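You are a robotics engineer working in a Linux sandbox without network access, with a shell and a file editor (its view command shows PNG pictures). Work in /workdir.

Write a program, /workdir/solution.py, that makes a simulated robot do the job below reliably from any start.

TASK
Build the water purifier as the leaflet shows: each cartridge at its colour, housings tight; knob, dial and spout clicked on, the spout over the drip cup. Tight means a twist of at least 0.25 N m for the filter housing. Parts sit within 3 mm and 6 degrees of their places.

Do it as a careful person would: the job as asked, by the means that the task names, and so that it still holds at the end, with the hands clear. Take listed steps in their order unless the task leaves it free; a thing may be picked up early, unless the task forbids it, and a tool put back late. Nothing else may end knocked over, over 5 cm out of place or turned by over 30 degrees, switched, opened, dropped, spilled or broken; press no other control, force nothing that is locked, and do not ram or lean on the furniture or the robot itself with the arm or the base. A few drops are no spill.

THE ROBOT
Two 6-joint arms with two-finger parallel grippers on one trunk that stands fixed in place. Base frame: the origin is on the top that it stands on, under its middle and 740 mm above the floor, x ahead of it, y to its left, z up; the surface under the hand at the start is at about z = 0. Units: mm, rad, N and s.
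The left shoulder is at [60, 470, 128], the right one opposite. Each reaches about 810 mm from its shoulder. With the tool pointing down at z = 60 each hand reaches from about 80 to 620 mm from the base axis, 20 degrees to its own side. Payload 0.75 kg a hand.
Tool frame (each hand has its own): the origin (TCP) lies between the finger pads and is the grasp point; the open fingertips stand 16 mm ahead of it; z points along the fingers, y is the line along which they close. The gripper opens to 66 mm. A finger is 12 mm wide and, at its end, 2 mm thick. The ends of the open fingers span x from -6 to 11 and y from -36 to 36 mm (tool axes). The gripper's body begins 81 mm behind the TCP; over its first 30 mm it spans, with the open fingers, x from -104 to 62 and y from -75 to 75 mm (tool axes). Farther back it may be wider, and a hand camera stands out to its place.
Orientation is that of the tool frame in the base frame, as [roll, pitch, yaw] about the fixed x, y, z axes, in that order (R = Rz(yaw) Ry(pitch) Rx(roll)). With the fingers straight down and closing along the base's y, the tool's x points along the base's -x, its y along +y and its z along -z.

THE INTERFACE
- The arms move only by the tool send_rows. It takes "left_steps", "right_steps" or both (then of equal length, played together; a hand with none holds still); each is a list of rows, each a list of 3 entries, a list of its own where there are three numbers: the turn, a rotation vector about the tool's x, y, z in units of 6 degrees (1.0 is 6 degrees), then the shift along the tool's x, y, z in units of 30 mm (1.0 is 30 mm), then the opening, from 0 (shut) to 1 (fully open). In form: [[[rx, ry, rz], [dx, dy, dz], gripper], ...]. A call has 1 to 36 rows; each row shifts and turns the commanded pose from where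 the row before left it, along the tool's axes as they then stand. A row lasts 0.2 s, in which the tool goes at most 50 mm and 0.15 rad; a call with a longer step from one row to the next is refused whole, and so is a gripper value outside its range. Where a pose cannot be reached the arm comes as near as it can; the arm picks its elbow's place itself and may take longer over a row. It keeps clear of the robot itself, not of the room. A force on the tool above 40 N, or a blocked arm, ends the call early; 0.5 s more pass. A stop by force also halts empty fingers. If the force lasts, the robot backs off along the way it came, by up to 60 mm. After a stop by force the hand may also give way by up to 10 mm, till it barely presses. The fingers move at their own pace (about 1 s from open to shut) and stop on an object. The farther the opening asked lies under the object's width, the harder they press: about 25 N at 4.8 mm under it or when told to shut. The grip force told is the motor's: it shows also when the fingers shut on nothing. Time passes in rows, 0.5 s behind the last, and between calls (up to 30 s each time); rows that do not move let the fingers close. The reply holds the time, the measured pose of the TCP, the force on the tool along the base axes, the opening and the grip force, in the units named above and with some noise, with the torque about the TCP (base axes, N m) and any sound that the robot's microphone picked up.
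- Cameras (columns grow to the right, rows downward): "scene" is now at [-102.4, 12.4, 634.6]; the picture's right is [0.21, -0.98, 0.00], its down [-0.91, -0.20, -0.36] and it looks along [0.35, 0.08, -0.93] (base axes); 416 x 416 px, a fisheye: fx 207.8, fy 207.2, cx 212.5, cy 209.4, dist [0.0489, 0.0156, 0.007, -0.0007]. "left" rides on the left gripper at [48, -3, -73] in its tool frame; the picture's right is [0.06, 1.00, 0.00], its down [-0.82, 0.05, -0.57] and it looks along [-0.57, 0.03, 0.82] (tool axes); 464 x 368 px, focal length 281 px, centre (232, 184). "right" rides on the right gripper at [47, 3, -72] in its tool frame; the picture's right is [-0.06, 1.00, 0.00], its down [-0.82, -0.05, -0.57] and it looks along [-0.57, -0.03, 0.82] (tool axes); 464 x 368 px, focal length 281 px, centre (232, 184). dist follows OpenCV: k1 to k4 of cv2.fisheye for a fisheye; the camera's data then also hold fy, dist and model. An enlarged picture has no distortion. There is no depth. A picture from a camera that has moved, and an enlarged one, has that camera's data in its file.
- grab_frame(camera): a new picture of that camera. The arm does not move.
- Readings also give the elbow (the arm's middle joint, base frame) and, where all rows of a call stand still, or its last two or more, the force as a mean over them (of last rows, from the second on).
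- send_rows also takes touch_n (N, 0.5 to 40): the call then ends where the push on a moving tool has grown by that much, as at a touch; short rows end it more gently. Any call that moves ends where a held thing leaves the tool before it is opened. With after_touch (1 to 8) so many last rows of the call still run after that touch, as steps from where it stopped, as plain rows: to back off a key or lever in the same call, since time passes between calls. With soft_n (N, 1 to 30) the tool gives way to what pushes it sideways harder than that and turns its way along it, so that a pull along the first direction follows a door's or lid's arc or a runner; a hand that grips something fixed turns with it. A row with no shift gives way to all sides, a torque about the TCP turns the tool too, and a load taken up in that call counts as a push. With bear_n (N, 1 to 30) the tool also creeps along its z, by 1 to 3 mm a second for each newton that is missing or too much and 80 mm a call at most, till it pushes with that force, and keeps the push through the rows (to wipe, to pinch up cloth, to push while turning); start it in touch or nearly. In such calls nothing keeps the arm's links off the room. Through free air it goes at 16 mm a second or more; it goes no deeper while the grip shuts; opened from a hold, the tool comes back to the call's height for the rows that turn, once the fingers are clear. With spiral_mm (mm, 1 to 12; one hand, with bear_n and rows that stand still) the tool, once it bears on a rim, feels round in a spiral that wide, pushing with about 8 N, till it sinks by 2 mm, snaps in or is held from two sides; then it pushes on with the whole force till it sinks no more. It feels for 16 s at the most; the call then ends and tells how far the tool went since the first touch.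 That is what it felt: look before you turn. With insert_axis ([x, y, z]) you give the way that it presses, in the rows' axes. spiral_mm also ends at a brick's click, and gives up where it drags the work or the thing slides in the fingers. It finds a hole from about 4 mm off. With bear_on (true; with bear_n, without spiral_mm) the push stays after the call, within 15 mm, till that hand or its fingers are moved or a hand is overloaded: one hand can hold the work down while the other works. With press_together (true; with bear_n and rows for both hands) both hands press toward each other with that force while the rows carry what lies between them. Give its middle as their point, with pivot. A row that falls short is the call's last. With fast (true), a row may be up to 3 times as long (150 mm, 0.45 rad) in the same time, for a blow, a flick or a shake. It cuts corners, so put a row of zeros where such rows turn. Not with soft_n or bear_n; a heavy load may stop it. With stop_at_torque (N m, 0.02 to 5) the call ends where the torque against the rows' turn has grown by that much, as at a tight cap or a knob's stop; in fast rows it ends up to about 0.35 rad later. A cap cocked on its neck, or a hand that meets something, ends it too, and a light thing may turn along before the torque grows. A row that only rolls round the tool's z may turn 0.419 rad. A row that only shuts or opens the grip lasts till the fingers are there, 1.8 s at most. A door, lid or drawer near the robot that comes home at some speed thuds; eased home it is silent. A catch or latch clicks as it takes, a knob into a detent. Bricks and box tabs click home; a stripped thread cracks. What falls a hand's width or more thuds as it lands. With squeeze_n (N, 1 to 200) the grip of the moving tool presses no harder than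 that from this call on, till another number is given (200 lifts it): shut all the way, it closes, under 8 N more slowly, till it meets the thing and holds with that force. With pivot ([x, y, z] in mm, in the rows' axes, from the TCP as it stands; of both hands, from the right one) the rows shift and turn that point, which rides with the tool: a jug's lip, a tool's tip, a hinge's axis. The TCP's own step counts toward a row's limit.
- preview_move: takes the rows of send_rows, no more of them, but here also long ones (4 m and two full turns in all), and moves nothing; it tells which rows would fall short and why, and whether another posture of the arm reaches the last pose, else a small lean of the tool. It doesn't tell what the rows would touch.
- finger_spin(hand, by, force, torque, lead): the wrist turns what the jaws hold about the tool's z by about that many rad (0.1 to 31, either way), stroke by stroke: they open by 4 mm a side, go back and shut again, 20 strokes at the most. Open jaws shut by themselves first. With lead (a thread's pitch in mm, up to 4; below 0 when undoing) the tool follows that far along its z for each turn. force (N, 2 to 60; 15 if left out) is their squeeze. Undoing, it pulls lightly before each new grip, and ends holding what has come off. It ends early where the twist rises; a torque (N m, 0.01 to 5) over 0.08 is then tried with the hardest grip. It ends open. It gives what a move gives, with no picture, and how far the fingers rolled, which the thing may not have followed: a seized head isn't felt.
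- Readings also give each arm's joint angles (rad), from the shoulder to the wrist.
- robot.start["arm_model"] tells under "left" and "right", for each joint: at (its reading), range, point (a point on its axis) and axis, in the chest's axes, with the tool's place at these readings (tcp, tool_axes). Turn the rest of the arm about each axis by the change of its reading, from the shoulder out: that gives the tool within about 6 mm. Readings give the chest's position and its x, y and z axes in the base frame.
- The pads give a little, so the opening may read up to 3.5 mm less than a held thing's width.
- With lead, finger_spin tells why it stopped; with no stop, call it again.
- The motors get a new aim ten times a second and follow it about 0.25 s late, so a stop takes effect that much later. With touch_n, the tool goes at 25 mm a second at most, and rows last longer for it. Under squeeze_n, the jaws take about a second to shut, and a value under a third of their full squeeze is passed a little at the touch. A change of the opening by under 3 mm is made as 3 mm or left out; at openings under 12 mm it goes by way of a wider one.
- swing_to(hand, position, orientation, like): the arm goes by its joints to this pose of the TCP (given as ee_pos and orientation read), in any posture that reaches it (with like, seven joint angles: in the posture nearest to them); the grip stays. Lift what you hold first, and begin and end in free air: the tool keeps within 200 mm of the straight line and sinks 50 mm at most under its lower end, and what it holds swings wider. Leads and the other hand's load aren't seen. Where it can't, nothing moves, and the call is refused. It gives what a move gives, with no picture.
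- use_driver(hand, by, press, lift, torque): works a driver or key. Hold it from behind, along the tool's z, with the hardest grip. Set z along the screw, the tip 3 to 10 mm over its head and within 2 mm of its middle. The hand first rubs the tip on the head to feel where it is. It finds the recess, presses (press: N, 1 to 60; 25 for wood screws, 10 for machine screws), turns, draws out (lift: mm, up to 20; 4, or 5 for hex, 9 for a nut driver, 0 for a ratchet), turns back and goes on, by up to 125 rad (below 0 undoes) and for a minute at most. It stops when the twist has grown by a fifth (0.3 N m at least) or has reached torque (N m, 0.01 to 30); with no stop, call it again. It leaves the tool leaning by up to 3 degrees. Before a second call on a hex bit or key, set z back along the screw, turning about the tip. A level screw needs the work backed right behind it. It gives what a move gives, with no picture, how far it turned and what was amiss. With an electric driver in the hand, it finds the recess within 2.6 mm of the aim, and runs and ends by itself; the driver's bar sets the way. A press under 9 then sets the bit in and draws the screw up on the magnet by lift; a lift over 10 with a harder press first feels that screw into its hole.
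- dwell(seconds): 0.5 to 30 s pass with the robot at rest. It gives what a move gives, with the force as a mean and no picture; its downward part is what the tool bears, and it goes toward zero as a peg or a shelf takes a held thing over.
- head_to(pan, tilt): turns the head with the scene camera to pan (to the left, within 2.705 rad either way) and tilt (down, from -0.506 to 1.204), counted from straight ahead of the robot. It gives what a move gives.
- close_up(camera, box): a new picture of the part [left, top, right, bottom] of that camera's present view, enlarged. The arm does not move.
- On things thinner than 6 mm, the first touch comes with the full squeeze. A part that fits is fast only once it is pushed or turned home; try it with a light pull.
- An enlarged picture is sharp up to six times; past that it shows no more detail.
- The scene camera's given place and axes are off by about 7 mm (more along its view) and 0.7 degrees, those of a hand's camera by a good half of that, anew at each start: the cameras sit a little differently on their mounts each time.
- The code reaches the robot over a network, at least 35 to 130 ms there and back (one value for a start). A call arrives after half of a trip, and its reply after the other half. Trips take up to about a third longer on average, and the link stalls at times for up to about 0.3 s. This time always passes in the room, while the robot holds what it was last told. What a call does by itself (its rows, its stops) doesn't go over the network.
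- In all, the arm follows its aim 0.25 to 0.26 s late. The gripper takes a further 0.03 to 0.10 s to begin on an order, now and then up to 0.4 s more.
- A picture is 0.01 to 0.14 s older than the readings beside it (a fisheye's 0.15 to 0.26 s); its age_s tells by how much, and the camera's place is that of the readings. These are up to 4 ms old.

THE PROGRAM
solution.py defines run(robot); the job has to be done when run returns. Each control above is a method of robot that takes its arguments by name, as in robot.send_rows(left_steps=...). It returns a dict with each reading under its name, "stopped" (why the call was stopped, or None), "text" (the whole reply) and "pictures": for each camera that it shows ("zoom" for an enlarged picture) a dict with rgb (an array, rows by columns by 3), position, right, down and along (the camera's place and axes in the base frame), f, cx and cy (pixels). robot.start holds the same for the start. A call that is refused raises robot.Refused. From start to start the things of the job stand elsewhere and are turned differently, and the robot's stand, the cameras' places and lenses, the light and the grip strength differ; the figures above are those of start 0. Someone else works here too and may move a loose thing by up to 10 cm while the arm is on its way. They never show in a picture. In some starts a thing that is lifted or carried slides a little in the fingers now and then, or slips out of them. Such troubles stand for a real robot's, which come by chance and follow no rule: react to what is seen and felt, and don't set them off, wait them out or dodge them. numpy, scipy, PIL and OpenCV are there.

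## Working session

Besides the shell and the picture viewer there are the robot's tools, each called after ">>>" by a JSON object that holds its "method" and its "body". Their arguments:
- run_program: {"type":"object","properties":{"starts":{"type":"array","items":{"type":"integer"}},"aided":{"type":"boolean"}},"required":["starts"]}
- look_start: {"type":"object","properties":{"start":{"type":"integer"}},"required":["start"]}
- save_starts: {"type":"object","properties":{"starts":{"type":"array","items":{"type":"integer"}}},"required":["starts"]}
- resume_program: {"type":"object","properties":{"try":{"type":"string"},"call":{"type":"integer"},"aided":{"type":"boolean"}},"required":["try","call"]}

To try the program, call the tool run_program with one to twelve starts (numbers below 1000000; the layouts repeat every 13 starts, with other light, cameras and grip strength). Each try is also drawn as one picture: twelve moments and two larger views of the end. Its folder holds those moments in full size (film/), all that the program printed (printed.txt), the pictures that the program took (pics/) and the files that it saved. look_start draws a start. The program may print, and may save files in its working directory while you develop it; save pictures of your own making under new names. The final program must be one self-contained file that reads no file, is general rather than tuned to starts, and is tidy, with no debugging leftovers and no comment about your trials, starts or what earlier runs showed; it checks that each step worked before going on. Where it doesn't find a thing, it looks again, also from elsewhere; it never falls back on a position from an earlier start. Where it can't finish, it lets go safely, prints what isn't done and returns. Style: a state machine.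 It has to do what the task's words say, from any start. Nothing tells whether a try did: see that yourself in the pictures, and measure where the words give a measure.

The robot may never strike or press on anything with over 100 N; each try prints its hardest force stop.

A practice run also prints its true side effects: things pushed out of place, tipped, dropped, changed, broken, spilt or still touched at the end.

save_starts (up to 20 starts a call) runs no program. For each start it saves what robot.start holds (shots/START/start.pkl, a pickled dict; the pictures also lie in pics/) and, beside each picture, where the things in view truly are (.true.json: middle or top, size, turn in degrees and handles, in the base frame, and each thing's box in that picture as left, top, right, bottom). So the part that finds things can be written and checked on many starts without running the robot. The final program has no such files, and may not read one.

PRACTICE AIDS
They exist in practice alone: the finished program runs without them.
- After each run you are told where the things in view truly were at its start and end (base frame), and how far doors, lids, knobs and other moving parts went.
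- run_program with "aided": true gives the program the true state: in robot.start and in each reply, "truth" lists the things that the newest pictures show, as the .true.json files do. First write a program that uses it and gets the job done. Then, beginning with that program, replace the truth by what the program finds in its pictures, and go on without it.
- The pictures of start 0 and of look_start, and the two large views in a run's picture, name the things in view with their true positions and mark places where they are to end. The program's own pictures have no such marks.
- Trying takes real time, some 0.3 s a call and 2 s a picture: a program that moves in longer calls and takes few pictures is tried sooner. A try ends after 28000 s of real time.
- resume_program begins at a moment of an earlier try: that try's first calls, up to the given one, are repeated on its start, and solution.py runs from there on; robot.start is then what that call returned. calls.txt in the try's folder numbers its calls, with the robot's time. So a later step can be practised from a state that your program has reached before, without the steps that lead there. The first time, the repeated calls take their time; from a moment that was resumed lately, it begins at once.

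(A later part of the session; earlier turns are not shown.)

```bash
cd /workdir; cat dev/src/50_planning.py dev/src/55_bench.py dev/src/60_survey.py
```

```text
# ---------------------------------------------------------------- planning

TIP_POINTS, FINGER_POINTS = 24, 84  # so many of the hand's points lie on the fingertips and on the fingers
BACK_OFF = 60.0  # along the fingers, before a grasp and after a release
HOVER = 10.0  # under a part that waits over its place


def clearance(points, solids, limit=60.0):
    """The least distance of each set of points (..., n, 3) from the solids, up to the limit."""
    least = np.full(points.shape[:-2], limit)
    flat = points.reshape(-1, 3)
    if not len(flat):
        return least
    low, high = flat.min(0) - limit, flat.max(0) + limit
    for solid in solids:
        middle, size = solid.pose[:3, 3], np.linalg.norm(solid.half)
        if np.all(middle + size > low) and np.all(middle - size < high):
            least = np.minimum(least, solid.distance(points).min(-1))
    return least


def surface_points(shape):
    """Points over the outside of a shape's cylinders."""
    points = []
    for solid in shape.solids:
        radius, half = solid.half
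        rings = grid(np.arange(10) * 36 * DEG, np.linspace(-half, half, 2 + int(half / 10)))
        points.append(carry(solid.pose, np.c_[radius * np.cos(rings[:, 0]), radius * np.sin(rings[:, 0]), rings[:, 1]]))
    return np.concatenate(points)


def spread_over(poses, points):
    return points @ np.swapaxes(poses[..., :3, :3], -1, -2) + poses[..., None, :3, 3]


def arm_clearance(arm, q, points, solids):
    """Room of the hand's points and of the arm's links from the solids and the table."""
    elbow, wrist, tool = arm.links(q)
    hand = spread_over(tool, points)
    links = elbow[..., None, :] + np.linspace(0, 1, 8)[:, None] * (wrist - elbow)[..., None, :]
    return np.min([clearance(hand, solids), hand[..., 2].min(-1), clearance(links, solids, 100) - 38], 0)


def plan_path(arm, goal, points, solids, margin=35.0):
    """Corners of a way through joint space that keeps a margin, except near its own ends."""
    start = arm.joints
    ends = np.array([start, goal])
    end_room = arm_clearance(arm, ends, points, solids)
    end_points = spread_over(arm.forward(ends), points[::12])
    random = np.random.default_rng(0)

    def is_free(a, b):
        q = np.linspace(a, b, 3 + int(np.abs(b - a) @ (45, 45, 30, 16, 16, 9)))
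        spots = spread_over(arm.forward(q), points[::12])
        gone = np.linalg.norm(spots[:, None] - end_points, axis=-1).max(-1)
        needed = np.minimum(margin, (end_room - 3 + 0.25 * np.maximum(gone - 20, 0)).min(1))
        return np.all(arm_clearance(arm, q, points, solids) >= needed)

    def raised(q, up, back):
        pose = arm.forward(q)
        inward = unit((arm.shoulder - pose[:3, 3]) * (1, 1, 0))
        lifted, room = arm.solve(shifted(pose, up * UP + back * inward))
        return lifted if room > 0 and np.abs(lifted - q).max() < 1.2 else q - np.array([0, up / 520, 0, 0, 0, 0])

    if is_free(start, goal):
        return [start, goal]
    lifts = [(0, 0), (50, 0), (100, 0), (100, 50), (160, 0), (170, 70), (240, 50), (300, 100)]
    exits = [[(up, q) for up, back in lifts for q in [raised(end, up, back)] if not up or is_free(end, q)]
             for end in ends]
    for _, a, b in sorted(((i + j, a, b) for i, a in exits[0] for j, b in exits[1]), key=lambda way: way[0]):
        if is_free(a, b):
            return [start, a, b, goal]
    trees = [[[end, q] for _, q in found] for end, found in zip(ends, exits)]
    for attempt in range(500):
        grown, other = trees[attempt % 2], trees[1 - attempt % 2]
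        branch = grown[random.integers(len(grown))]
        q = branch[-1] + random.normal((0, -0.1, 0, 0, 0, 0), (0.15, 0.15, 0.2, 0.2, 0.25, 0.4))
        if arm.solve(arm.forward(q))[1] < 0 or q[4] < 0.3 or not is_free(branch[-1], q):
            continue
        grown.append(branch + [q])
        for far in sorted(other, key=lambda way: way[-1][1])[:2]:
            if is_free(q, far[-1]):
                way = grown[-1] + far[::-1]
                return way[::-1] if attempt % 2 else way
    if margin > 12:
        return plan_path(arm, goal, points, solids, margin / 2)
    raise Trouble("no free way for the arm")


@cache
def grasps_of(kind):
    """Tool poses in a part's own frame, with what each costs."""
    slim = kind.past == 0
    leans = np.array([0, 8, 16, 24, 32, 40] + ([] if slim else [48, 56, 65, 75, 85, 95])) * DEG
    leans = np.r_[leans, -leans[1:]]
    bearings, leans = grid([0.0] if kind.shape.round else np.arange(24) * 15 * DEG, leans).T
    axes = tool_axes(bearings, leans)
    pads = PINCH - kind.past * UP + slim * 2.75 * np.sign(leans)[:, None] * X_AXIS
    heights = kind.hold + slim * 2.5 * np.abs(np.sin(leans))
    grasps = pose_of(axes, heights[:, None] * UP - (axes @ pads[..., None])[..., 0])
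    beside = kind.shape.solids[2:]
    fits = clearance(spread_over(grasps, hand_points(kind.width)[FINGER_POINTS:]), kind.shape.solids) > 8
    for opening in np.linspace(kind.width + 2, spread_for(kind), 4):
        fits &= clearance(spread_over(grasps, hand_points(opening)), beside) > 0
    return grasps[fits], np.abs(leans[fits])


def spread_for(kind):
    return min(kind.width + 26, FULL_OPENING)


def lift_for(kind):
    return 45.0 if kind is SWAN_NECK else 25.0


def backed(tool, distance=BACK_OFF):
    return shifted(tool, -distance * tool[..., :3, 2])


def stance_quality(arm, tools, rise, opening, solids):
    """How well the arm can stand at tool poses, come to them along the fingers and rise from
    them: from 0 to 2, or minus infinity if it cannot."""
    ways = np.stack([tools, backed(tools), shifted(tools, rise * UP), backed(tools, BACK_OFF / 2),
                     shifted(tools, rise / 2 * UP)], 1)
    q, room = arm.solve(ways)
    room = room.min(1)
    able = (room > 0) & (np.ptp(q, axis=1).max(1) < 1.0)
    quality = np.full(len(tools), -np.inf)
    if able.any():
        points = hand_points(opening)
        tips = spread_over(shifted(tools[able], 6 * UP), points[:TIP_POINTS])
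        tips = np.minimum(clearance(tips, solids), tips[..., 2].min(-1))
        rest = arm_clearance(arm, q[able], points[TIP_POINTS:], solids).min(1)
        twist = np.abs(q[able, 0, 3]) * 0.15 + np.abs(q[able, 0, 5]) * 0.05
        quality[able] = np.where((tips > 4) & (rest > 5),
                                 np.minimum(room[able] / 0.3, 1) ** 0.5 + np.minimum(rest / 25, 1) - twist, -np.inf)
    return quality


def stances(arm, kind, pose, grasps, rise, solids):
    """For each grasp of a part at a pose: the best tool pose and its quality."""
    spins = np.eye(4)[None]
    if kind.shape.round:
        upward = pose[2, :2]
        lying = np.linalg.norm(upward) > 0.5
        angles = np.arctan2(upward[1], upward[0]) + np.arange(0, 360, 180 if lying else 10) * DEG
        spins = pose_of(turn(2, angles))
    tools = pose @ spins @ grasps[:, None]
    quality = stance_quality(arm, tools.reshape(-1, 4, 4), rise, spread_for(kind), solids).reshape(len(grasps), -1)
    best = quality.argmax(1)
    return tools[np.arange(len(grasps)), best], quality.max(1)


# ------------------------------------------------------------------- bench

@dataclass
class Move:
    """One carrying of a part: the hand, the tool's poses at both ends, and where the part goes."""
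    arm: Arm
    take: np.ndarray
    put: np.ndarray
    goal: np.ndarray
    merit: float
    to_seat: bool = True


class Bench:
    """What is known of the table and of the things on it."""

    def __init__(self, arms, base):
        self.arms, self.base = arms, base
        self.parts = leaflet_steps()
        self.fixtures = {"mast": [box((-150, -50, 0), (25, 50, 700))]}

    def solids(self, *without):
        solids = [solid.placed(self.base) for solid in BASE.solids]
        solids += [solid for group in self.fixtures.values() for solid in group]
        return solids + [solid for part in self.parts if part.pose is not None and part not in without
                         for solid in part.solids]

    def move_base(self, base):
        for part in self.parts:
            if part.home:
                part.pose = base @ inverse(self.base) @ part.pose
        self.base = base

    def options(self, part, pose, rise):
        """Per arm: for each grasp of the part at this pose, the best tool pose and its quality."""
        grasps, _ = grasps_of(part.kind)
        return [stances(arm, part.kind, pose, grasps, rise, self.solids(part)) for arm in self.arms]

    def best_move(self, part, takes, puts, goal):
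        _, leans = grasps_of(part.kind)
        moves = []
        for arm, (take, a), (put, b) in zip(self.arms, takes, puts):
            merit = np.minimum(a, b) + 0.2 * np.maximum(a, b) - 0.6 * leans
            i = merit.argmax()
            moves.append(Move(arm, take[i], put[i], goal, merit[i]))
        return max(moves, key=lambda move: move.merit)

    def free_spots(self, part):
        """Places on the table where the part could stand for a change of hand or of grasp."""
        spots = grid(np.arange(190, 520, 20.0), np.arange(-460, 461, 20.0))
        column = np.concatenate([np.repeat(spots[:, None], 2, 1), np.tile([[[5], [60]]], (len(spots), 1, 1))], -1)
        room = clearance(column, self.solids(part), 110) - part.kind.shape.radius
        chosen = []
        for i in np.argsort(np.abs(spots[:, 1]) / 8 - room):
            if room[i] > 22 and all(np.linalg.norm(spots[i] - other) > 75 for other in chosen):
                chosen.append(spots[i])
        return [pose_of(place=(*spot, 0)) for spot in chosen[:14]]

    def plan(self, part):
        """The next carrying of a part: to its seat if a hand can, else to a spot from where one can."""
        goal = self.base @ part.seat
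        puts = self.options(part, goal, part.kind.entry + HOVER)
        alike = [other for other in self.parts if other.kind is part.kind and not other.home
                 and other.pose is not None and (other is part or part.kind is not FILTER)]
        ways = []
        for other in alike:
            takes = self.options(other, other.pose, lift_for(part.kind))
            ways.append((self.best_move(part, takes, puts, goal), other, takes))
        move, chosen, _ = max(ways, key=lambda way: way[0].merit)
        if move.merit < 0.4 and part.kind.shape.round:
            best = move.merit + 0.5
            for spot in self.free_spots(part):
                there = self.options(part, spot, lift_for(part.kind))
                onward = self.best_move(part, there, puts, goal).merit
                for _, other, takes in ways:
                    first = self.best_move(part, takes, there, spot)
                    if min(first.merit, onward) > best:
                        best, move, chosen, first.to_seat = min(first.merit, onward), first, other, False
        if move.merit == -np.inf:
            raise Trouble(f"no hand can bring the {part.name} to its place")
        part.pose, chosen.pose = chosen.pose, part.pose
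        return move


# ------------------------------------------------------------- head camera

def fisheye_pixels(picture, points):
    c = carry(inverse(camera_pose(picture)), points)
    angle = np.arctan2(np.hypot(c[:, 0], c[:, 1]), c[:, 2])
    bent = angle * np.polyval([*picture["dist"][::-1], 1], angle ** 2)
    return (picture["cx"], picture["cy"]) + unit(c[:, :2]) * bent[:, None] * (picture["f"], picture["fy"])


class HeadCamera:
    """Joins enlarged pictures into one view that looks straight down from the head."""
    area = np.array([(-20.0, -720.0), (720.0, 660.0)])
    tile = 340.0

    def __init__(self, rig):
        self.rig = rig
        self.correction = np.eye(4)
        self.turn_to(0.0, 1.0)

    def turn_to(self, pan, tilt):
        self.rig.take(self.rig.robot.head_to(pan=pan, tilt=tilt))
        self.rig.take(self.rig.robot.dwell(seconds=0.5))
        self.wide = self.rig.robot.grab_frame(camera="scene")["pictures"]["scene"]

    def look(self, area=None):
        low, high = self.area if area is None else np.clip(area, *self.area)
        camera = camera_pose(self.wide) @ self.correction
        eye = camera[:3, 3]
        size = np.ceil(high - low).astype(int)[::-1]
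        overhead = pose_of(np.array([[0, -1, 0], [-1, 0, 0], [0, 0, -1]]), eye)
        centre = (high - eye[:2])[::-1]
        pixels = grid(np.arange(size[1]) + 0.5, np.arange(size[0]) + 0.5).reshape(size[1], size[0], 2)
        table = np.dstack([high - pixels, np.zeros(size[::-1])]).astype(np.float32)
        total, weights = np.zeros((size[1], size[0], 3), np.float32), np.zeros((size[1], size[0], 1), np.float32)
        counts = np.ceil((high - low) / (self.tile * 1.1)).astype(int)
        half = (high - low) / counts / 2
        middles = low + half * (1 + 2 * grid(*map(np.arange, counts)))
        for middle in middles[np.argsort(np.abs(middles[:, 1]) + 0.01 * middles[:, 0])]:
            corners = np.c_[middle + (half + 25) * grid((-1, 0, 1), (-1, 0, 1)), np.zeros(9)]
            outline = fisheye_pixels(self.wide, corners)
            side = min(np.ptp(outline, axis=0).max(), 300)
            corner = np.clip((outline.min(0) + outline.max(0) - side) / 2, 0, self.wide["rgb"].shape[0] - side)
            window = np.round(np.r_[corner, corner + side]).astype(int).tolist()
            picture = self.rig.robot.close_up(camera="scene", box=window)["pictures"]["zoom"]
            tile = View(picture["rgb"], picture["f"], (picture["cx"], picture["cy"]), camera)
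            spots = tile.project(table)[0].astype(np.float32)
            colours = cv2.remap(tile.rgb, spots - 0.5, None, cv2.INTER_CUBIC)
            border = np.minimum(spots, np.subtract(tile.rgb.shape[1::-1], spots)).min(-1, keepdims=True)
            weight = (np.clip(border - 3, 0, 60) ** 2).astype(np.float32)
            shared = (weight[..., 0] > 0) & (weights[..., 0] > 0)
            if shared.sum() > 500:
                colours *= np.median((total[shared] / weights[shared] + 1) / (colours[shared] + 1), axis=0)
            total += colours * weight
            weights += weight
        free = cv2.erode((weights[..., 0] > 0).astype(np.float32), np.ones((7, 7)))
        return View(total / np.maximum(weights, 1e-6), eye[2], centre, overhead, free)


def find_base(view):
    """The purifier's base in an overhead view, by its likeness to a white slab with labels and heads."""
    cell = 3.0
    grey = cv2.resize(view.rgb.min(2), None, fx=1 / cell, fy=1 / cell, interpolation=cv2.INTER_AREA)
    grey = cv2.copyMakeBorder(grey, 40, 40, 40, 40, cv2.BORDER_CONSTANT, value=float(np.median(grey)))
    spots = -grid(span(62, 1), span(62, 1)) * cell * (1 - DECK / view.eye[2])
    found = []
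    for yaw in np.arange(0, 360, 4) * DEG:
        p = spots @ turn(2, yaw)[:2, :2]
        shade = np.where((np.abs(p) < BASE.half).all(1), 1.0, 0.45)
        for head in BASE.heads:
            shade[np.linalg.norm(p - head[:2], axis=1) < 25] = 0.5
        for label in BASE.labels[1:]:
            shade[(np.abs(p - label[:2]) < (33, 8)).all(1)] = 0.2
        near = (np.abs(p) < np.add(BASE.half, 12)).all(1)
        pattern = ((shade - shade[near].mean()) * near).reshape(125, 125).astype(np.float32)
        likeness = cv2.matchTemplate(grey, pattern, cv2.TM_CCORR)
        row, column = np.unravel_index(likeness.argmax(), likeness.shape)
        ray = view.rays((np.array([column, row]) + 62.5 - 40) * cell)
        place = view.eye + ray * (DECK - view.eye[2]) / ray[2] - DECK * UP
        found.append((likeness.max(), pose_of(turn(2, yaw), place)))
    found.sort(key=lambda item: -item[0])
    fits = [fit_shape([view], BASE, pose, [0.015, 0.015, 0.1, 20, 20, 8], 9) for _, pose in found[:8]]
    return max(fits, key=lambda fit: fit.found * fit.visible)


def level(pose, height=0.0):
    return pose_of(turn(2, heading(pose)), (*pose[:2, 3], height))


# ------------------------------------------------------------- calibration

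class Calibration:
    """Finds the offsets of the joints and the cameras' true places from sightings of the
    purifier's base and of the fingers."""
    arm_spread = np.array([0.02, 0.006, 0.006, 0.06, 0.04, 0.06, 0.007, 0.007, 0.007, 4, 4, 6, 4, 2.5, 1.5])
    head_spread = np.array([0.012, 0.012, 0.012, 7, 7, 10])
    slack = np.array([0.003, 0.003, 0.003, 0.5, 0.5, 0.5])

    def __init__(self, arms, head, view, fit):
        self.arms, self.head = arms, head
        self.head_camera = camera_pose(head.wide)
        self.sightings = []
        self.first_base = self.base = level(fit.pose)
        self.state = np.zeros(39)
        self.add(None, None, self.head_camera @ head.correction, fit)

    def add(self, arm, joints, camera, fit):
        """Notes a fit: of the base, or of the fingers if an arm but no joints are given."""
        lever = np.eye(6)
        lever[3:, :3] = -np.cross(np.eye(3), fit.pose[:3, 3] - carry(camera, UP * 150))
        doubt = np.linalg.inv(fit.information / 4 + np.diag([1, 1, 1, 1e-4, 1e-4, 1e-4]))
        if joints is not None:
            doubt += lever @ np.diag(self.slack ** 2) @ lever.T
        whiten = np.linalg.inv(np.linalg.cholesky(doubt))
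        self.sightings.append((arm, joints, camera, fit.pose, whiten))

    def apply(self, state):
        for i, arm in enumerate(self.arms):
            x = state[15 * i:15 * i + 15] * self.arm_spread
            arm.offsets, arm.mount, arm.shoulder = x[:6], nudged(arm.told_mount, x[6:12]), arm.told_shoulder + x[12:]
        self.head.correction = inverse(self.head_camera) @ nudged(self.head_camera, state[30:36] * self.head_spread)
        self.base = nudged(self.first_base, np.r_[0, 0, state[36] * 0.1, state[37:] * 40, 0])

    def misses(self, state):
        self.apply(state)
        misses = [state]
        for arm, joints, camera, seen, whiten in self.sightings:
            if arm is None:
                relative = inverse(self.head_camera @ self.head.correction) @ self.base
            elif joints is None:
                relative = inverse(arm.mount)
            else:
                relative = inverse(arm.forward(joints + arm.offsets) @ arm.mount) @ self.base
            miss = whiten @ step_between(seen, camera @ relative)
            misses.append(miss / (1 + miss @ miss / 40) ** 0.3)
        return np.concatenate(misses)

    def solve(self):
        self.state = least_squares(self.misses, self.state, max_nfev=12).x
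        self.apply(self.state)

    def see_fingers(self, arm):
        picture = arm.rig.robot.grab_frame(camera=arm.side)["pictures"][arm.side]
        view = View(picture["rgb"], picture["f"], (picture["cx"], picture["cy"]), arm.mount)
        fingers = Fingers(arm.opening)
        guesses = pose_of(place=grid(span(14, 1.5), span(12, 1.5), span(18, 2)))
        fits = [fit_shape([view], fingers, pose, [0.007] * 3 + [6] * 3, 3, expected=np.eye(4))
                for pose in best_poses(view, fingers, guesses, 2.0, 3, 3)]
        fit = max(fits, key=lambda fit: fit.found)
        if fit.found > 0.7:
            self.add(arm, None, view.pose, fit)
        return fit.found > 0.7

    def see_base(self, arm, doubt):
        """Looks at the base from where the arm is; doubt is how far off (rad) the camera may point."""
        view = arm.look()
        turns = grid(span(doubt, 0.015), span(doubt, 0.015), span(doubt, 0.035)) @ view.pose[:3, :3].T
        about = pose_of(place=view.eye - 60 * view.pose[:3, 2])
        guesses = about @ pose_of(rotation(turns)) @ inverse(about) @ self.base
        fits = [fit_shape([view], BASE, pose, [0.1] * 3 + [20] * 3, 7)
                for pose in best_poses(view, BASE, guesses, 2.0, 3, 6)]
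        fit = max(fits, key=lambda fit: fit.found * fit.visible)
        good = fit.found > 0.6 and fit.visible > 0.25
        if good:
            self.add(arm, arm.read_joints, view.pose, fit)
            self.solve()
        return good
```

```bash
cd /workdir; cat dev/src/80_job.py dev/t_spy.py dev/t_cal.py dev/t4.py dev/build.py dev/p1.py dev/v1.py dev/mont.py
```

```text
# ----------------------------------------------------------------- the job

class Job:
    """The state machine. Each state is a method that returns the next state."""

    def __init__(self, rig, head, bench):
        self.rig, self.head, self.bench = rig, head, bench
        self.part = self.move = self.grip = None

    @property
    def arm(self):
        return self.move.arm

    # moving about

    def go(self, arm, pose, *without):
        """Takes a hand, with what it holds, to a pose through free air."""
        arm.renew_aim()
        points = hand_points(arm.opening)
        if self.grip is not None and arm is self.arm:
            points, without = np.vstack([points, carry(self.grip, surface_points(self.part.kind.shape))]), (self.part,)
        arm.travel(plan_path(arm, arm.solve(pose)[0], points, self.bench.solids(*without)))

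    def park(self, arm):
        rest = pose_of(tool_axes(0, 0), arm.told_shoulder + (230, -30 * arm.sign, 170))
        if np.linalg.norm(step_between(arm.pose, rest)[3:]) > 30:
            self.go(arm, rest)

    # looking

    def close_look(self, shape, pose):
        """A wide and an enlarged picture of a shape by the working hand."""
        middle = carry(pose, UP * shape.height / 2)
        away = np.linalg.norm(middle - carry(self.arm.pose, self.arm.mount[:3, 3]))
        zoom = min(0.95 * away / np.hypot(2 * shape.radius, shape.height), 4)
        return [self.arm.look()] + ([self.arm.look(middle, zoom)] if zoom > 1.3 else [])

    def sight(self, part, doubt):
        """Fits a part that lies within so many mm of where it is thought to be."""
        shape, views = part.kind.shape, self.close_look(part.kind.shape, part.pose)
        upright = shape.round and part.pose[2, 2] > 0.9
        turns = [0.0] if upright else span(0.1, 0.025)
        steps = grid([0], [0], turns, span(doubt, 1.5), span(doubt, 1.5), span(2, 2))
        about = pose_of(place=part.middle)
        guesses = nudged(about, steps) @ inverse(about) @ part.pose
        fits = [fit_shape(views, shape, pose, [0.006, 0.006, 0.03, 4, 4, 2], 2.5, self.bench.solids(part))
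                for pose in best_poses(views[0], shape, guesses, 1.5, 4, 2.5)]
        fit = max(fits, key=lambda fit: fit.found)
        say('sight', part.name, 'found %.2f vis %.2f' % (fit.found, fit.visible), step_between(part.pose, fit.pose) / [DEG, DEG, DEG, 1, 1, 1]); show('sight', views[-1], [(shape, fit.pose)])  #dev
        return fit

    def measure_grip(self):
        """Finds how the part sits in the fingers."""
        shape, tool = self.part.kind.shape, self.arm.pose
        views = self.close_look(shape, tool @ self.grip)
        pinch = carry(inverse(self.grip), PINCH)
        held = About(shape, pinch)
        fit = fit_shape(views, held, tool @ self.grip @ pose_of(place=pinch), [0.015, 0.04, 0.015, 2, 0.7, 2], 3,
                        axes=tool[:3, :3])
        grip = inverse(tool) @ fit.pose @ pose_of(place=-pinch)
        say('grip found %.2f vis %.2f' % (fit.found, fit.visible), step_between(self.grip, grip) / [DEG, DEG, DEG, 1, 1, 1], 'opening', self.arm.opening); show('grip', views[-1], [(shape, tool @ grip)])  #dev
        self.grip = grip
        return fit

    def measure_base(self):
        """Where the part's seat is, by the hand that holds the part over it."""
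        view, seat = self.arm.look(), self.part.seat
        self.part.pose = self.arm.pose @ self.grip
        shape = About(BASE, seat[:3, 3])
        blockers = [solid for part in self.bench.parts if part.home or part is self.part for solid in part.solids]
        expected = self.bench.base @ pose_of(place=seat[:3, 3])
        fit = fit_shape([view], shape, expected, [0.003, 0.003, 0.005, 1.2, 1.2, 0.7], 3.5, blockers)
        say('base found %.2f vis %.2f' % (fit.found, fit.visible), step_between(expected, fit.pose) / [DEG, DEG, DEG, 1, 1, 1], 'sd', np.sqrt(np.diag(np.linalg.inv(fit.information + np.diag([1e5, 1e5, 4e4, .1, .1, 2]))))[3:]); show('base', view, [(shape, fit.pose)])  #dev
        return fit.pose @ pose_of(seat[:3, :3])

    def tool_for(self, goal):
        """The tool's pose that has the held part at a goal."""
        if not self.part.kind.shape.round:
            return goal @ inverse(self.grip)
        axes = self.move.put[:3, :3]
        axes = swing(axes @ self.grip[:3, 2], goal[:3, 2]) @ axes
        return pose_of(axes, goal[:3, 3] - axes @ self.grip[:3, 3])

    def held_miss(self):
        """How far the held part's foot is from its goal."""
        return (self.arm.pose @ self.grip)[:3, 3] - self.move.goal[:3, 3]

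    # states

    def choose(self):
        self.part = next((part for part in self.bench.parts if not part.home), None)
        return self.plan if self.part else None

    def plan(self):
        self.move = self.bench.plan(self.part)
        say('PLAN', self.part.name, self.arm.side, 'merit %.2f' % self.move.merit, 'seat' if self.move.to_seat else self.move.goal[:2, 3], 'leans', angle_between(self.move.take[:3, 2], -UP) / DEG, angle_between(self.move.put[:3, 2], -UP) / DEG)  #dev
        return self.approach

    def approach(self):
        for arm in self.rig.arms:
            if arm is not self.arm:
                self.park(arm)
        self.arm.set_jaw(spread_for(self.part.kind))
        self.go(self.arm, backed(self.move.take))
        return self.locate

    def locate(self):
        fit = self.sight(self.part, 12)
        if fit.found < 0.4:
            raise Trouble(f"the {self.part.name} is not where it was")
        self.move.take = fit.pose @ inverse(self.part.pose) @ self.move.take
        if self.part.kind.shape.round and self.part.pose[2, 2] > 0.9:
            self.move.take = shifted(self.part.pose @ inverse(fit.pose) @ self.move.take, fit.pose[:3, 3] - self.part.pose[:3, 3])
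            fit.pose[:3, :3] = self.part.pose[:3, :3]
        self.part.pose = fit.pose
        return self.grasp

    def grasp(self):
        arm, kind, take = self.arm, self.part.kind, self.move.take
        arm.glide(backed(take, 38))
        arm.settle(backed(take, 38), 1.5)
        arm.glide(take, 45)
        error = arm.settle(take, 0.7)
        self.grip = inverse(arm.pose) @ self.part.pose
        arm.set_jaw(0, kind.squeeze)
        say('grasp err %.1f' % error, 'opening', arm.opening, 'force', arm.reads('finger_force'), 'shift', step_between(self.part.pose, arm.pose @ self.grip)[3:])  #dev
        self.grip[1, 3] -= carry(self.grip, UP * kind.hold)[1]
        return self.lift

    def lift(self):
        self.arm.glide(shifted(self.arm.pose, UP * lift_for(self.part.kind)), 40)
        self.measure_grip()
        return self.bring

    def bring(self):
        rise = self.part.kind.entry + HOVER if self.move.to_seat else lift_for(self.part.kind)
        self.go(self.arm, shifted(self.tool_for(self.move.goal), UP * rise))
        return self.align

    def align(self):
        self.measure_grip()
        if self.move.to_seat:
            self.move.goal = self.measure_base()
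        over = shifted(self.tool_for(self.move.goal), UP * (self.part.kind.entry * self.move.to_seat + 4))
        self.arm.glide(over, 30)
        error = self.arm.settle(over, 0.5, self.grip[:3, 3], 9)
        say('aligned %.1f' % error, self.held_miss())  #dev
        return self.insert

    def insert(self):
        target = self.tool_for(self.move.goal)
        stopped = self.arm.follow(self.arm.line(target, 20), learn=False, touch_n=8)
        say('down', stopped, self.held_miss(), self.arm.reads('contact_force'))  #dev
        return self.release

    def release(self):
        arm = self.arm
        self.part.pose = arm.pose @ self.grip
        arm.set_jaw(spread_for(self.part.kind))
        self.grip = None
        arm.lose_aim()
        arm.glide(backed(arm.pose), 60)
        return self.inspect

    def inspect(self):
        self.part.pose = self.move.goal
        fit = self.sight(self.part, 5)
        self.part.home = self.move.to_seat
        return self.choose


import pickle, time, sys
LOG=open('log.txt','w',buffering=1)
TXT=open('texts.txt','w',buffering=1)
np.set_printoptions(precision=2,suppress=True,linewidth=220)
def say(*a):
    print(*a,file=LOG); print('#',*a,file=TXT)
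class Spy:
    def __init__(s,robot,n=0): s.r=robot; s.n=n; s.start=robot.start; s.Refused=robot.Refused; s.truth=robot.start.get('truth')
    def __getattr__(s,name):
        fn=getattr(s.r,name)
        def call(**kw):
            try: r=fn(**kw)
            except s.Refused as e:
                print('REFUSED',name,e,file=TXT); raise
            s.n+=1
            if r.get('truth'): s.truth=r['truth']
            short={k:(len(v) if k.endswith('steps') else np.round(v,2).tolist() if isinstance(v,(list,float)) else v) for k,v in kw.items()}
            text=r['text'] if name not in('grab_frame','close_up') else ''
            keep=[l for l in text.split('\n') if not l.startswith(('left_','right_','chest','head pan','t:'))]
            print(s.n,name,short,r.get('t'),'|'.join(keep),file=TXT)
            return r
        return call
import os, io
SPY=[None]
def show(tag,view,items):
    im=cv2.resize((255*(np.clip(view.rgb,0,255)/255)**.8).astype('u1'),None,fx=1.25,fy=1.25,interpolation=cv2.INTER_CUBIC)
    for shape,pose in items:
        e=shape.edges(carry(inverse(pose),view.eye)); P=carry(pose,e[:,:3]); u=view.project(P)[0]
        for a,w,ok in zip(u,e[:,9],view.shows(P)):
            if ok: cv2.circle(im,tuple(((a*1.25-.5)*8).astype(int).tolist()),5,(255,0,0) if w>.9 else (0,255,0),-1,cv2.LINE_AA,3)
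    cv2.imwrite('v%04d_%s.jpg'%(SPY[0].n,tag),im[...,::-1])
def _shared():
    return {k:v for k,v in globals().items() if isinstance(v,(Kind,Lathe,SwanNeck,Slab,PurifierBase))}
class _P(pickle.Pickler):
    def persistent_id(s,o):
        if isinstance(o,Spy): return 'robot'
        if isinstance(o,View): return 'view'
        if isinstance(o,(Kind,Lathe,SwanNeck,Slab,PurifierBase)):
            for k,v in _shared().items():
                if v is o: return k
        if isinstance(o,type) and globals().get(o.__name__) is o and o.__module__==Job.__module__: return o.__name__
class _U(pickle.Unpickler):
    def persistent_load(s,k): return SPY[0] if k=='robot' else None if k=='view' else globals()[k]
def save_state(job,state):
    r=job.rig.reading; job.rig.reading={k:v for k,v in r.items() if k not in('pictures','truth')}
    with open('s%04d_%s.pkl'%(SPY[0].n,state),'wb') as f: _P(f).dump((job,state,SPY[0].n))
    job.rig.reading=r
def load_state(robot,path):
    SPY[0]=Spy(robot); job,state,n=_U(open(path,'rb')).load(); SPY[0].n=n; job.rig.take(robot.start); return job,state
def true_pose(t):
    c=np.array(t['centre'],float); yaw=t['yaw']*DEG
    if 'swan' in t['name']:
        R=turn(2,yaw-np.pi/2)@turn(1,t['tilt']*DEG); return pose_of(R,c-R@[31,0,62.5])
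    if t['tilt']>45:
        R=turn(2,yaw)@turn(1,t['tilt']*DEG); return pose_of(R,c-R[:,2]*t['size'][2]/2)
    return pose_of(turn(2,yaw),[*c[:2],t['foot_top_z'][0]])
def truth_of(name):
    T=SPY[0].truth or []; b=[t for t in T if 'base' in t['name']]
    if not b: return ''
    B=inverse(true_pose(b[0]))
    return ' ; '.join('%s z%s tilt %s yaw %d'%(carry(B,t['centre'])[:2].round(),t['foot_top_z'],t['tilt'],t['yaw']-b[0]['yaw']) for t in T if name in t['name'] and np.all(np.abs(carry(B,t['centre'])[:2])<(170,80)))+' base %s %s'%(b[0]['centre'],b[0]['yaw'])
def drive(job,state,until=None):
    state=getattr(job,state)
    while state:
        save_state(job,state.__name__)
        if until and until(job,state.__name__): return
        say('--',SPY[0].n,state.__name__,round(job.rig.reading['t']))
        name=state.__name__; state=state()
        if name=='inspect': say('TRUTH',truth_of(job.part.name.rstrip(' 123')))
def park(arm):
    T=pose_of(tool_axes(0,0),arm.shoulder+[230,-arm.sign*30,170])
    arm.renew_aim(); arm.travel([arm.joints,arm.solve(T)[0]])
def keep(v): return dict(rgb=v.rgb.clip(0,255).astype('u1'),f=v.f,c=v.centre,pose=v.pose,free=v.free.astype('u1'))
def calibrate(robot):
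    rig=Rig(robot); t0=time.time()
    for a in rig.arms: park(a)
    head=HeadCamera(rig); v=head.look(); fit=find_base(v); say('base',fit.pose[:3,3],heading(fit.pose)/DEG,fit.found,fit.visible,time.time()-t0)
    cal=Calibration(rig.arms,head,v,fit)
    for a in rig.arms: say('fingers',cal.see_fingers(a))
    cal.solve()
    for a in rig.arms:
        n=0
        for lean,roll,dist,u in ((0.2,0,260,0),(0.1,1.3,210,-50),(0.1,-1.3,210,50),(-0.55,2.6,220,0),(-0.55,-2.6,220,0),(0.45,0,240,0),(-0.2,0,260,0)):
            X=carry(cal.base,[u,0,24]); az=np.arctan2(*(X-a.shoulder)[1::-1])
            for extra in (0,.15,.3,.45,.6):
                R=turn(2,az)@turn(1,-extra)@turn(2,-az)@tool_axes(az+roll,lean)
                T=pose_of(R,X-R@(a.mount[:3,3]+a.mount[:3,:3]@unit(np.array([0,-.2,1]))*dist))
                q,room=a.solve(T)
                if room>0.05 and carry(T,hand_points(66))[:,2].min()>110 and carry(T,hand_points(66))[:,0].max()<530: break
            else: say('skip',lean,roll); continue
            solids=[box((100,-650,0),(650,650,60)),box((150,-650,0),(650,-90,140)),box((545,-300,0),(700,300,280))]
            a.travel(plan_path(a,q,hand_points(66),solids))
            ok=cal.see_base(a,[.16,.08,.05][min(n,2)]); n+=ok
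            say(a.side,ok,extra,a.offsets*100,step_between(a.told_mount,a.mount)*[100,100,100,1,1,1],cal.base[:2,3],heading(cal.base)/DEG,round(time.time()-t0),rig.reading['t'])
        T=pose_of(tool_axes(0,0),a.shoulder+[230,-a.sign*30,170]); a.travel(plan_path(a,a.solve(T)[0],hand_points(66),solids))
    say('miss',np.linalg.norm(cal.misses(cal.state)[39:].reshape(-1,6),axis=1),cal.state[30:36],[a.shoulder-a.told_shoulder for a in rig.arms])
    return rig,head,cal
def run(robot):
    robot=SPY[0]=Spy(robot); rig,head,cal=calibrate(robot)
    head.turn_to(0,1.0); T=list(robot.truth); bench=Bench(rig.arms,cal.base)
    fix=cal.base@inverse(true_pose([t for t in T if 'base' in t['name']][0]))
    for p in bench.parts:
        n={'spout':'swan-neck spout'}.get(p.name,p.name.rstrip(' 123')); t=[t for t in T if t['name']==n][0]; T.remove(t); p.pose=fix@true_pose(t)
    bench.fixtures['board']=[cylinder(48,0,13,p.pose[:2,3]) for p in bench.parts[:3]]
    bench.fixtures['peg']=[s.placed(bench.parts[-1].pose@inverse(SPOUT_ON_PEG)) for s in PEG_BLOCK.solids]
    bench.fixtures['leaflet']=[box((560,-250,0),(700,250,260))]
    job=Job(rig,head,bench)
    drive(job,'choose',lambda j,s: s=='plan' and j.part.kind is BOWL)
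import glob,sys,re
src=''.join(open(f).read() for f in sorted(glob.glob('/workdir/dev/src/*.py')))
open('/workdir/dev/lib.py','w').write(src+'\ndef say(*a): print(*a)\ndef show(*a): pass\n')
if sys.argv[1:]==['final']:
    src=''.join(l for l in src.splitlines(True) if not l.rstrip().endswith('#dev'))
    open('/workdir/solution.py','w').write(src.rstrip()+'\n')
elif len(sys.argv)>1:
    open('/workdir/solution.py','w').write(src.rstrip()+'\n'+''.join('\n\n'+open(f).read() for f in sys.argv[1:]))
from v1 import *
st=pickle.load(open('/workdir/shots/0/start.pkl','rb'))
def layout(k): return load(k) if k in (0,3,8) else load(k+13,'013')
def truth(k): return layout(k)['truth']
class FakeRig:
    def __init__(s,start): s.reading=start; s.arms=[Arm(s,'left'),Arm(s,'right')]
def true_pose(t):
    c=np.array(t['centre'],float); yaw=t['yaw']*DEG
    if 'spout' in t['name'] and 'swan' in t['name']:
        R=turn(2,yaw-np.pi/2)@turn(1,t['tilt']*DEG); return pose_of(R,c-R@[31,0,62.5])
    if t['tilt']>45:
        R=turn(2,yaw)@turn(1,t['tilt']*DEG); return pose_of(R,c-R[:,2]*t['size'][2]/2)
    return pose_of(turn(2,yaw),[*c[:2],t['foot_top_z'][0]])
def true_parts(T):
    parts=leaflet_steps(); T=list(T)
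    for p in parts:
        n={'spout':'swan-neck spout'}.get(p.name,p.name.rstrip(' 123')); t=[t for t in T if t['name']==n][0]; T.remove(t); p.pose=true_pose(t)
    b=[t for t in T if 'base' in t['name']][0]
    return parts,true_pose(b)
if __name__=='__main__':
  rig=FakeRig(st)
  for k in map(int,sys.argv[1:]):
    parts,B=true_parts(truth(k)); out=[]; t0=time.time()
    for p in parts:
        solids=[s.placed(B) for s in BASE.solids]+[s for o in parts if o is not p for s in o.solids]
        G,lean=grasps_of(p.kind); best=(-9,); info=''
        for a in rig.arms:
            A=stances(a,p.kind,p.pose,G,45 if p.kind is SWAN_NECK else 25,solids)[1]; C=stances(a,p.kind,B@p.seat,G,p.kind.entry+10,solids)[1]
            q=np.minimum(A,C)+.2*np.maximum(A,C)-.6*lean; i=q.argmax(); info+=a.side[0]+'%d/%d'%((A>-9).sum(),(C>-9).sum())
            if q[i]>best[0]: best=(q[i],a.side[0],lean[i]/DEG,min(A[i],C[i]))
        out.append(p.name.split()[-1 if p.name[-1] not in '123e' or 'grille' in p.name else 0][:2]+':'+('%s%d(%.1f)'%best[1:] if best[0]>-9 else '['+info+']')); p.pose=B@p.seat
    print(k,' '.join(out),round(time.time()-t0),flush=True)
from dbg import *
def load(k,run='012'):
    d=pickle.load(open(f'/workdir/runs/{run}_start{k}/log.pkl','rb'))
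    mk=lambda v: View(v['rgb'],v['f'],v['c'],v['pose'],v['free'].astype('f4'))
    d['scene']=mk(d['scene']); d['views']=[(n,X,mk(a),mk(b)) for n,X,a,b in d['views']]
    return d
if __name__=='__main__':
    d=load(3)
    print([(i,v[0]) for i,v in enumerate(d['views'])])
    mont([d['views'][i][3].rgb.astype('u1') for i in range(len(d['views'])) if d['views'][i][0] in ('b','swan-neck spout','flow knob')],4,scale=0.75)
import sys,glob
from PIL import Image, ImageDraw
def mont(fs,cols=4,out='/tmp/a.png',scale=1.0,label=True):
    ims=[Image.open(f).convert('RGB') if isinstance(f,str) else (Image.fromarray(f) if not isinstance(f,Image.Image) else f) for f in fs]
    if scale!=1: ims=[m.resize((int(m.width*scale),int(m.height*scale)),Image.LANCZOS) for m in ims]
    w=max(m.width for m in ims);h=max(m.height for m in ims)
    cols=min(cols,len(ims))
    W=Image.new('RGB',(w*cols,h*((len(ims)+cols-1)//cols)))
    d=ImageDraw.Draw(W)
    for i,m in enumerate(ims):
        W.paste(m,((i%cols)*w,(i//cols)*h))
        if label: d.text(((i%cols)*w+2,(i//cols)*h+2),fs[i].split('/')[-1][:-4] if isinstance(fs[i],str) else str(i),fill=(255,255,0))
    W.save(out)
if __name__=='__main__':
    mont(sys.argv[3:],int(sys.argv[1]),scale=float(sys.argv[2]))
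```

```bash
cd /workdir/runs/014_start14; ls; cat log.txt | cut -c1-260
```

```text
calls.txt
film
film.png
log.txt
pics
printed.txt
s0042_approach.pkl
s0042_choose.pkl
s0042_plan.pkl
s0044_locate.pkl
s0046_grasp.pkl
s0057_lift.pkl
s0060_bring.pkl
s0061_align.pkl
s0069_insert.pkl
s0070_release.pkl
s0072_inspect.pkl
s0074_approach.pkl
s0074_choose.pkl
s0074_plan.pkl
s0077_locate.pkl
s0079_grasp.pkl
s0089_lift.pkl
s0092_bring.pkl
s0093_align.pkl
s0106_insert.pkl
s0107_release.pkl
s0109_inspect.pkl
s0111_approach.pkl
s0111_choose.pkl
s0111_plan.pkl
s0114_locate.pkl
s0116_grasp.pkl
s0122_lift.pkl
s0125_bring.pkl
s0126_align.pkl
s0137_insert.pkl
s0138_release.pkl
s0140_inspect.pkl
s0142_approach.pkl
s0142_choose.pkl
s0142_plan.pkl
s0146_locate.pkl
s0148_grasp.pkl
s0151_lift.pkl
s0153_bring.pkl
s0154_align.pkl
s0166_insert.pkl
s0167_release.pkl
s0169_inspect.pkl
s0171_approach.pkl
s0171_choose.pkl
s0171_plan.pkl
s0174_locate.pkl
s0176_grasp.pkl
s0181_lift.pkl
s0183_bring.pkl
s0184_align.pkl
s0189_insert.pkl
s0190_release.pkl
s0192_inspect.pkl
s0194_approach.pkl
s0194_choose.pkl
s0194_plan.pkl
s0197_locate.pkl
s0199_grasp.pkl
s0211_lift.pkl
s0213_bring.pkl
s0214_align.pkl
s0226_insert.pkl
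s0227_release.pkl
s0229_inspect.pkl
s0231_choose.pkl
s0231_plan.pkl
solution.py
texts.txt
v0046_sight.jpg
v0060_grip.jpg
v0063_grip.jpg
v0064_base.jpg
v0074_sight.jpg
v0079_sight.jpg
v0092_grip.jpg
v0095_grip.jpg
v0096_base.jpg
v0111_sight.jpg
v0116_sight.jpg
v0125_grip.jpg
v0128_grip.jpg
v0129_base.jpg
v0142_sight.jpg
v0148_sight.jpg
v0153_grip.jpg
v0155_grip.jpg
v0156_base.jpg
v0171_sight.jpg
v0176_sight.jpg
v0183_grip.jpg
v0185_grip.jpg
v0186_base.jpg
v0194_sight.jpg
v0199_sight.jpg
v0213_grip.jpg
v0215_grip.jpg
v0216_base.jpg
v0231_sight.jpg
base [249.43  -5.83   6.37] 86.99877646585075 0.8719534838180562 1.0 14.444597721099854
fingers True
fingers True
left True 0 [-0.08  0.26  0.21 -4.45  1.24 -1.99] [-0.26 -0.04  0.2  -3.03  0.12 -1.24] [247.25  -4.65] 87.0218461902462 20 16.2
skip 0.1 1.3
left True 0 [ 0.29  0.14  0.23 -3.91  1.59 -1.43] [-0.51 -0.02  0.11 -3.03 -0.13 -1.29] [244.94  -4.33] 87.25449480138633 22 19.7
left True 0 [ 0.14  0.04  0.23 -4.25  1.78 -1.53] [-0.36 -0.16  0.22 -2.89  0.07 -1.26] [245.79  -3.29] 87.18085125078039 28 27.1
skip -0.55 -2.6
left True 0 [ 0.16 -0.08  0.44 -4.09  1.71 -1.5 ] [-0.4  -0.16  0.21 -2.87  0.03 -1.32] [245.32  -3.24] 87.21589670403426 35 32.7
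left True 0 [ 0.25  0.28 -0.03 -3.96  1.77 -1.47] [-0.44 -0.11  0.19 -2.92 -0.02 -1.26] [245.34  -4.62] 87.21455644781281 39 35.7
right True 0 [ 3.48  0.72  0.26 -9.2  -3.48  0.37] [ 0.26  0.15  0.37  0.33  1.54 -5.94] [247.26  -6.94] 87.30180645589809 48 43.3
right True 0 [ 3.19  0.55  0.23 -8.22 -3.14 -0.05] [ 0.49  0.25  0.47  0.26  1.8  -6.03] [246.2   -7.39] 87.20835653643483 53 46.8
skip 0.1 -1.3
skip -0.55 2.6
right True 0 [ 2.8   0.4   0.12 -8.19 -3.07 -0.65] [ 0.34  0.64  0.39 -0.    1.61 -6.18] [247.27  -7.73] 87.35893833587491 61 54.4
right True 0 [ 2.62  0.28  0.29 -8.13 -3.11 -1.  ] [ 0.51  0.63  0.45  0.02  1.79 -6.2 ] [247.6  -7.9] 87.40998632576411 66 60.3
right True 0 [ 2.68  0.3   0.08 -8.15 -2.97 -0.93] [ 0.51  0.67  0.48 -0.02  1.82 -6.16] [247.66  -7.63] 87.40625416516278 69 63.3
miss [0.46 0.48 0.71 0.87 1.21 3.12 1.18 1.61 1.95 0.84 1.76 1.42 2.11] [ 0.1   0.22  0.51 -0.02 -0.67 -0.54] [array([ 2.07, -2.73, -0.62]), array([-2.01,  3.33, -1.79])]
-- 42 choose 70
-- 42 plan 70
PLAN sealing ring 1 left merit 1.11 seat leans 24.000000000000004 24.000000000000004
-- 42 approach 70
-- 44 locate 76
sight sealing ring 1 found 0.97 vis 0.66 [ 0.02  0.14  0.   -1.23 -0.18 -0.39]
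-- 46 grasp 76
grasp err 0.7 opening 33.3 force 2.8 shift [ 1.5  -1.16  2.71]
-- 57 lift 88
grip found 0.15 vis 0.71 [ 0.17  1.9  -0.12  1.54 -0.65  1.89] opening 33.3
-- 60 bring 89
-- 61 align 96
grip found 0.99 vis 0.90 [-0.03 -2.42  0.06  0.23  0.73  1.06] opening 55.1
base found 0.93 vis 0.07 [-0.05 -0.01 -0.13  0.28  0.09  0.12] sd [0.1  0.17 0.25]
aligned 0.4 [ 0.28 -0.26 19.15]
-- 69 insert 100
down stopped in row 2 (left hand): the force on the tool changed by as much as was asked; the commanded pose now lies on the row's line, as far along as the tool got [-0.39 -0.01 10.96] [-4.5, 10.0, -2.9]
-- 70 release 102
-- 72 inspect 104
sight sealing ring 1 found 1.00 vis 0.13 [-0.   -0.01 -0.   -0.13 -1.46 -0.49]
TRUTH [-115.   33.] z[26.0, 31.0] tilt 0 yaw 50 base [243.0, -9.0, 28.0] 87.0
-- 74 choose 104
-- 74 plan 104
PLAN sealing ring 2 left merit 1.30 seat leans 24.000000000000004 24.000000000000004
-- 74 approach 104
-- 77 locate 114
sight sealing ring 2 found 0.90 vis 0.55 [-0.02 -0.03  0.   -2.37  0.86 -1.06]
-- 79 grasp 114
grasp err 0.8 opening 37.2 force 0.0 shift [ 0.97 -0.98  2.38]
-- 89 lift 124
grip found 0.36 vis 0.54 [ 0.    1.48 -0.03 -4.86  0.39  9.63] opening 16.1
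-- 92 bring 126
-- 93 align 131
grip found 0.37 vis 0.47 [ 0.21  0.4   0.12 -3.25 -0.41  8.26] opening 0.0
base found 0.44 vis 0.21 [-0.13  0.19  0.02 -0.06 -0.05  0.49] sd [0.08 0.22 0.23]
aligned 1.0 [-0.4  -0.77 19.79]
-- 106 insert 139
down stopped in row 5 (left hand): the force on the tool changed by as much as was asked; the commanded pose now lies on the row's line, as far along as the tool got [ 0.16 -1.11  6.9 ] [-1.5, 1.7, -1.0]
-- 107 release 141
-- 109 inspect 145
sight sealing ring 2 found 0.23 vis 0.55 [-0.01 -0.03  0.   -0.73  2.01 -0.28]
TRUTH [-115.   33.] z[26.0, 31.0] tilt 0 yaw 50 base [243.0, -9.0, 28.0] 87.0
-- 111 choose 145
-- 111 plan 145
PLAN sealing ring 3 left merit 1.48 seat leans 15.999999999999993 15.999999999999993
-- 111 approach 145
-- 114 locate 151
sight sealing ring 3 found 0.86 vis 0.55 [ 0.    0.    0.   -1.8   0.13 -1.21]
-- 116 grasp 151
grasp err 0.7 opening 34.6 force 2.5 shift [ 0.16 -1.38  0.11]
-- 122 lift 159
grip found 0.18 vis 0.67 [ 0.08 -0.34  0.1  -0.16 -1.2   1.04] opening 34.6
-- 125 bring 160
-- 126 align 164
grip found 0.30 vis 0.69 [-0.22 -1.62 -0.11 -2.08  0.41  3.23] opening 39.8
base found 0.74 vis 0.17 [-0.02  0.03  0.19 -0.12 -0.33  0.97] sd [0.15 0.12 0.33]
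aligned 0.4 [ 0.12 -0.36 18.86]
-- 137 insert 171
down None [-0.68 -0.16  2.72] [1.3, -1.7, 5.6]
-- 138 release 173
-- 140 inspect 176
sight sealing ring 3 found 0.53 vis 0.55 [ 0.   -0.02 -0.    0.05  0.15  3.56]
TRUTH [-115.   33.] z[26.0, 31.0] tilt 0 yaw 50 ; [53. 35.] z[23.0, 53.0] tilt 18 yaw -128 base [243.0, -9.0, 28.0] 87.0
-- 142 choose 176
-- 142 plan 176
PLAN sediment cartridge right merit 2.13 seat leans 0.0 0.0
-- 142 approach 176
-- 146 locate 186
sight sediment cartridge found 0.97 vis 1.00 [ 0.01 -0.08  0.   -2.77 -2.19 -0.57]
-- 148 grasp 186
grasp err 0.5 opening 38.2 force 31.9 shift [ 0.24 -0.64 -0.84]
-- 151 lift 190
grip found 0.98 vis 0.76 [-0.22 -0.28  0.   -0.55  0.36  0.3 ] opening 38.2
-- 153 bring 192
-- 154 align 197
grip found 0.82 vis 0.77 [-0.01  0.21  0.    0.12 -0.16  0.53] opening 38.2
base found 0.78 vis 0.41 [-0.06  0.06 -0.02 -0.11  0.41  0.62] sd [0.21 0.16 0.46]
aligned 0.8 [ 0.17 -0.56 18.62]
-- 166 insert 206
down None [0.4  0.52 1.6 ] [1.0, 0.2, 2.0]
-- 167 release 207
-- 169 inspect 210
sight sediment cartridge found 0.86 vis 0.88 [ 0.41 -0.22  0.01  0.52  0.18  0.58]
TRUTH [-114.   33.] z[42.0, 137.0] tilt 0 yaw -153 base [243.0, -9.0, 28.0] 87.0
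-- 171 choose 210
-- 171 plan 210
PLAN carbon cartridge right merit 1.97 seat leans 0.0 0.0
-- 171 approach 210
-- 174 locate 217
sight carbon cartridge found 0.92 vis 1.00 [-0.17  0.    0.   -3.61 -2.71 -1.52]
-- 176 grasp 217
grasp err 0.4 opening 38.5 force 31.8 shift [-0.1 -0.   0. ]
-- 181 lift 223
grip found 0.98 vis 0.78 [ 0.17 -0.13 -0.   -0.24 -0.25  0.8 ] opening 38.5
-- 183 bring 224
-- 184 align 230
grip found 0.84 vis 0.77 [-0.12  1.01  0.    0.12 -0.01  1.37] opening 38.5
base found 0.86 vis 0.20 [ 0.02  0.12  0.03  0.39  0.29 -0.4 ] sd [0.14 0.15 0.37]
aligned 0.5 [ 0.25 -0.32 19.92]
-- 189 insert 233
down None [ 0.47  0.75 -0.25] [1.1, 1.8, 6.1]
-- 190 release 235
-- 192 inspect 238
sight carbon cartridge found 0.84 vis 0.88 [ 0.36 -0.4  -0.02  0.84  0.55  0.32]
TRUTH [-31.  33.] z[42.0, 137.0] tilt 0 yaw -122 base [243.0, -9.0, 28.0] 87.0
-- 194 choose 238
-- 194 plan 238
PLAN membrane cartridge right merit 1.82 seat leans 15.999999999999993 15.999999999999993
-- 194 approach 238
-- 197 locate 244
sight membrane cartridge found 0.96 vis 0.93 [ 0.03 -0.53 -0.   -2.28 -1.39 -1.58]
-- 199 grasp 244
grasp err 0.7 opening 38.5 force 32.0 shift [-0.74 -0.41 -0.74]
-- 211 lift 256
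grip found 0.97 vis 0.72 [-0.02 -0.49  0.01 -0.52  0.07 -0.49] opening 38.5
-- 213 bring 258
-- 214 align 264
grip found 0.83 vis 0.71 [-0.08  1.35  0.01  0.5  -0.05  0.57] opening 38.5
base found 0.68 vis 0.14 [ 0.02  0.08 -0.35  0.04 -0.6   0.72] sd [0.2  0.32 0.42]
aligned 1.1 [-0.81 -0.22 18.33]
-- 226 insert 272
down None [0.25 1.17 1.21] [0.2, 1.3, 1.7]
-- 227 release 274
-- 229 inspect 277
sight membrane cartridge found 0.83 vis 0.85 [-0.33 -0.59 -0.   -0.05  1.69 -1.73]
TRUTH [53. 34.] z[42.0, 137.0] tilt 0 yaw -252 base [243.0, -9.0, 28.0] 87.0
-- 231 choose 277
```

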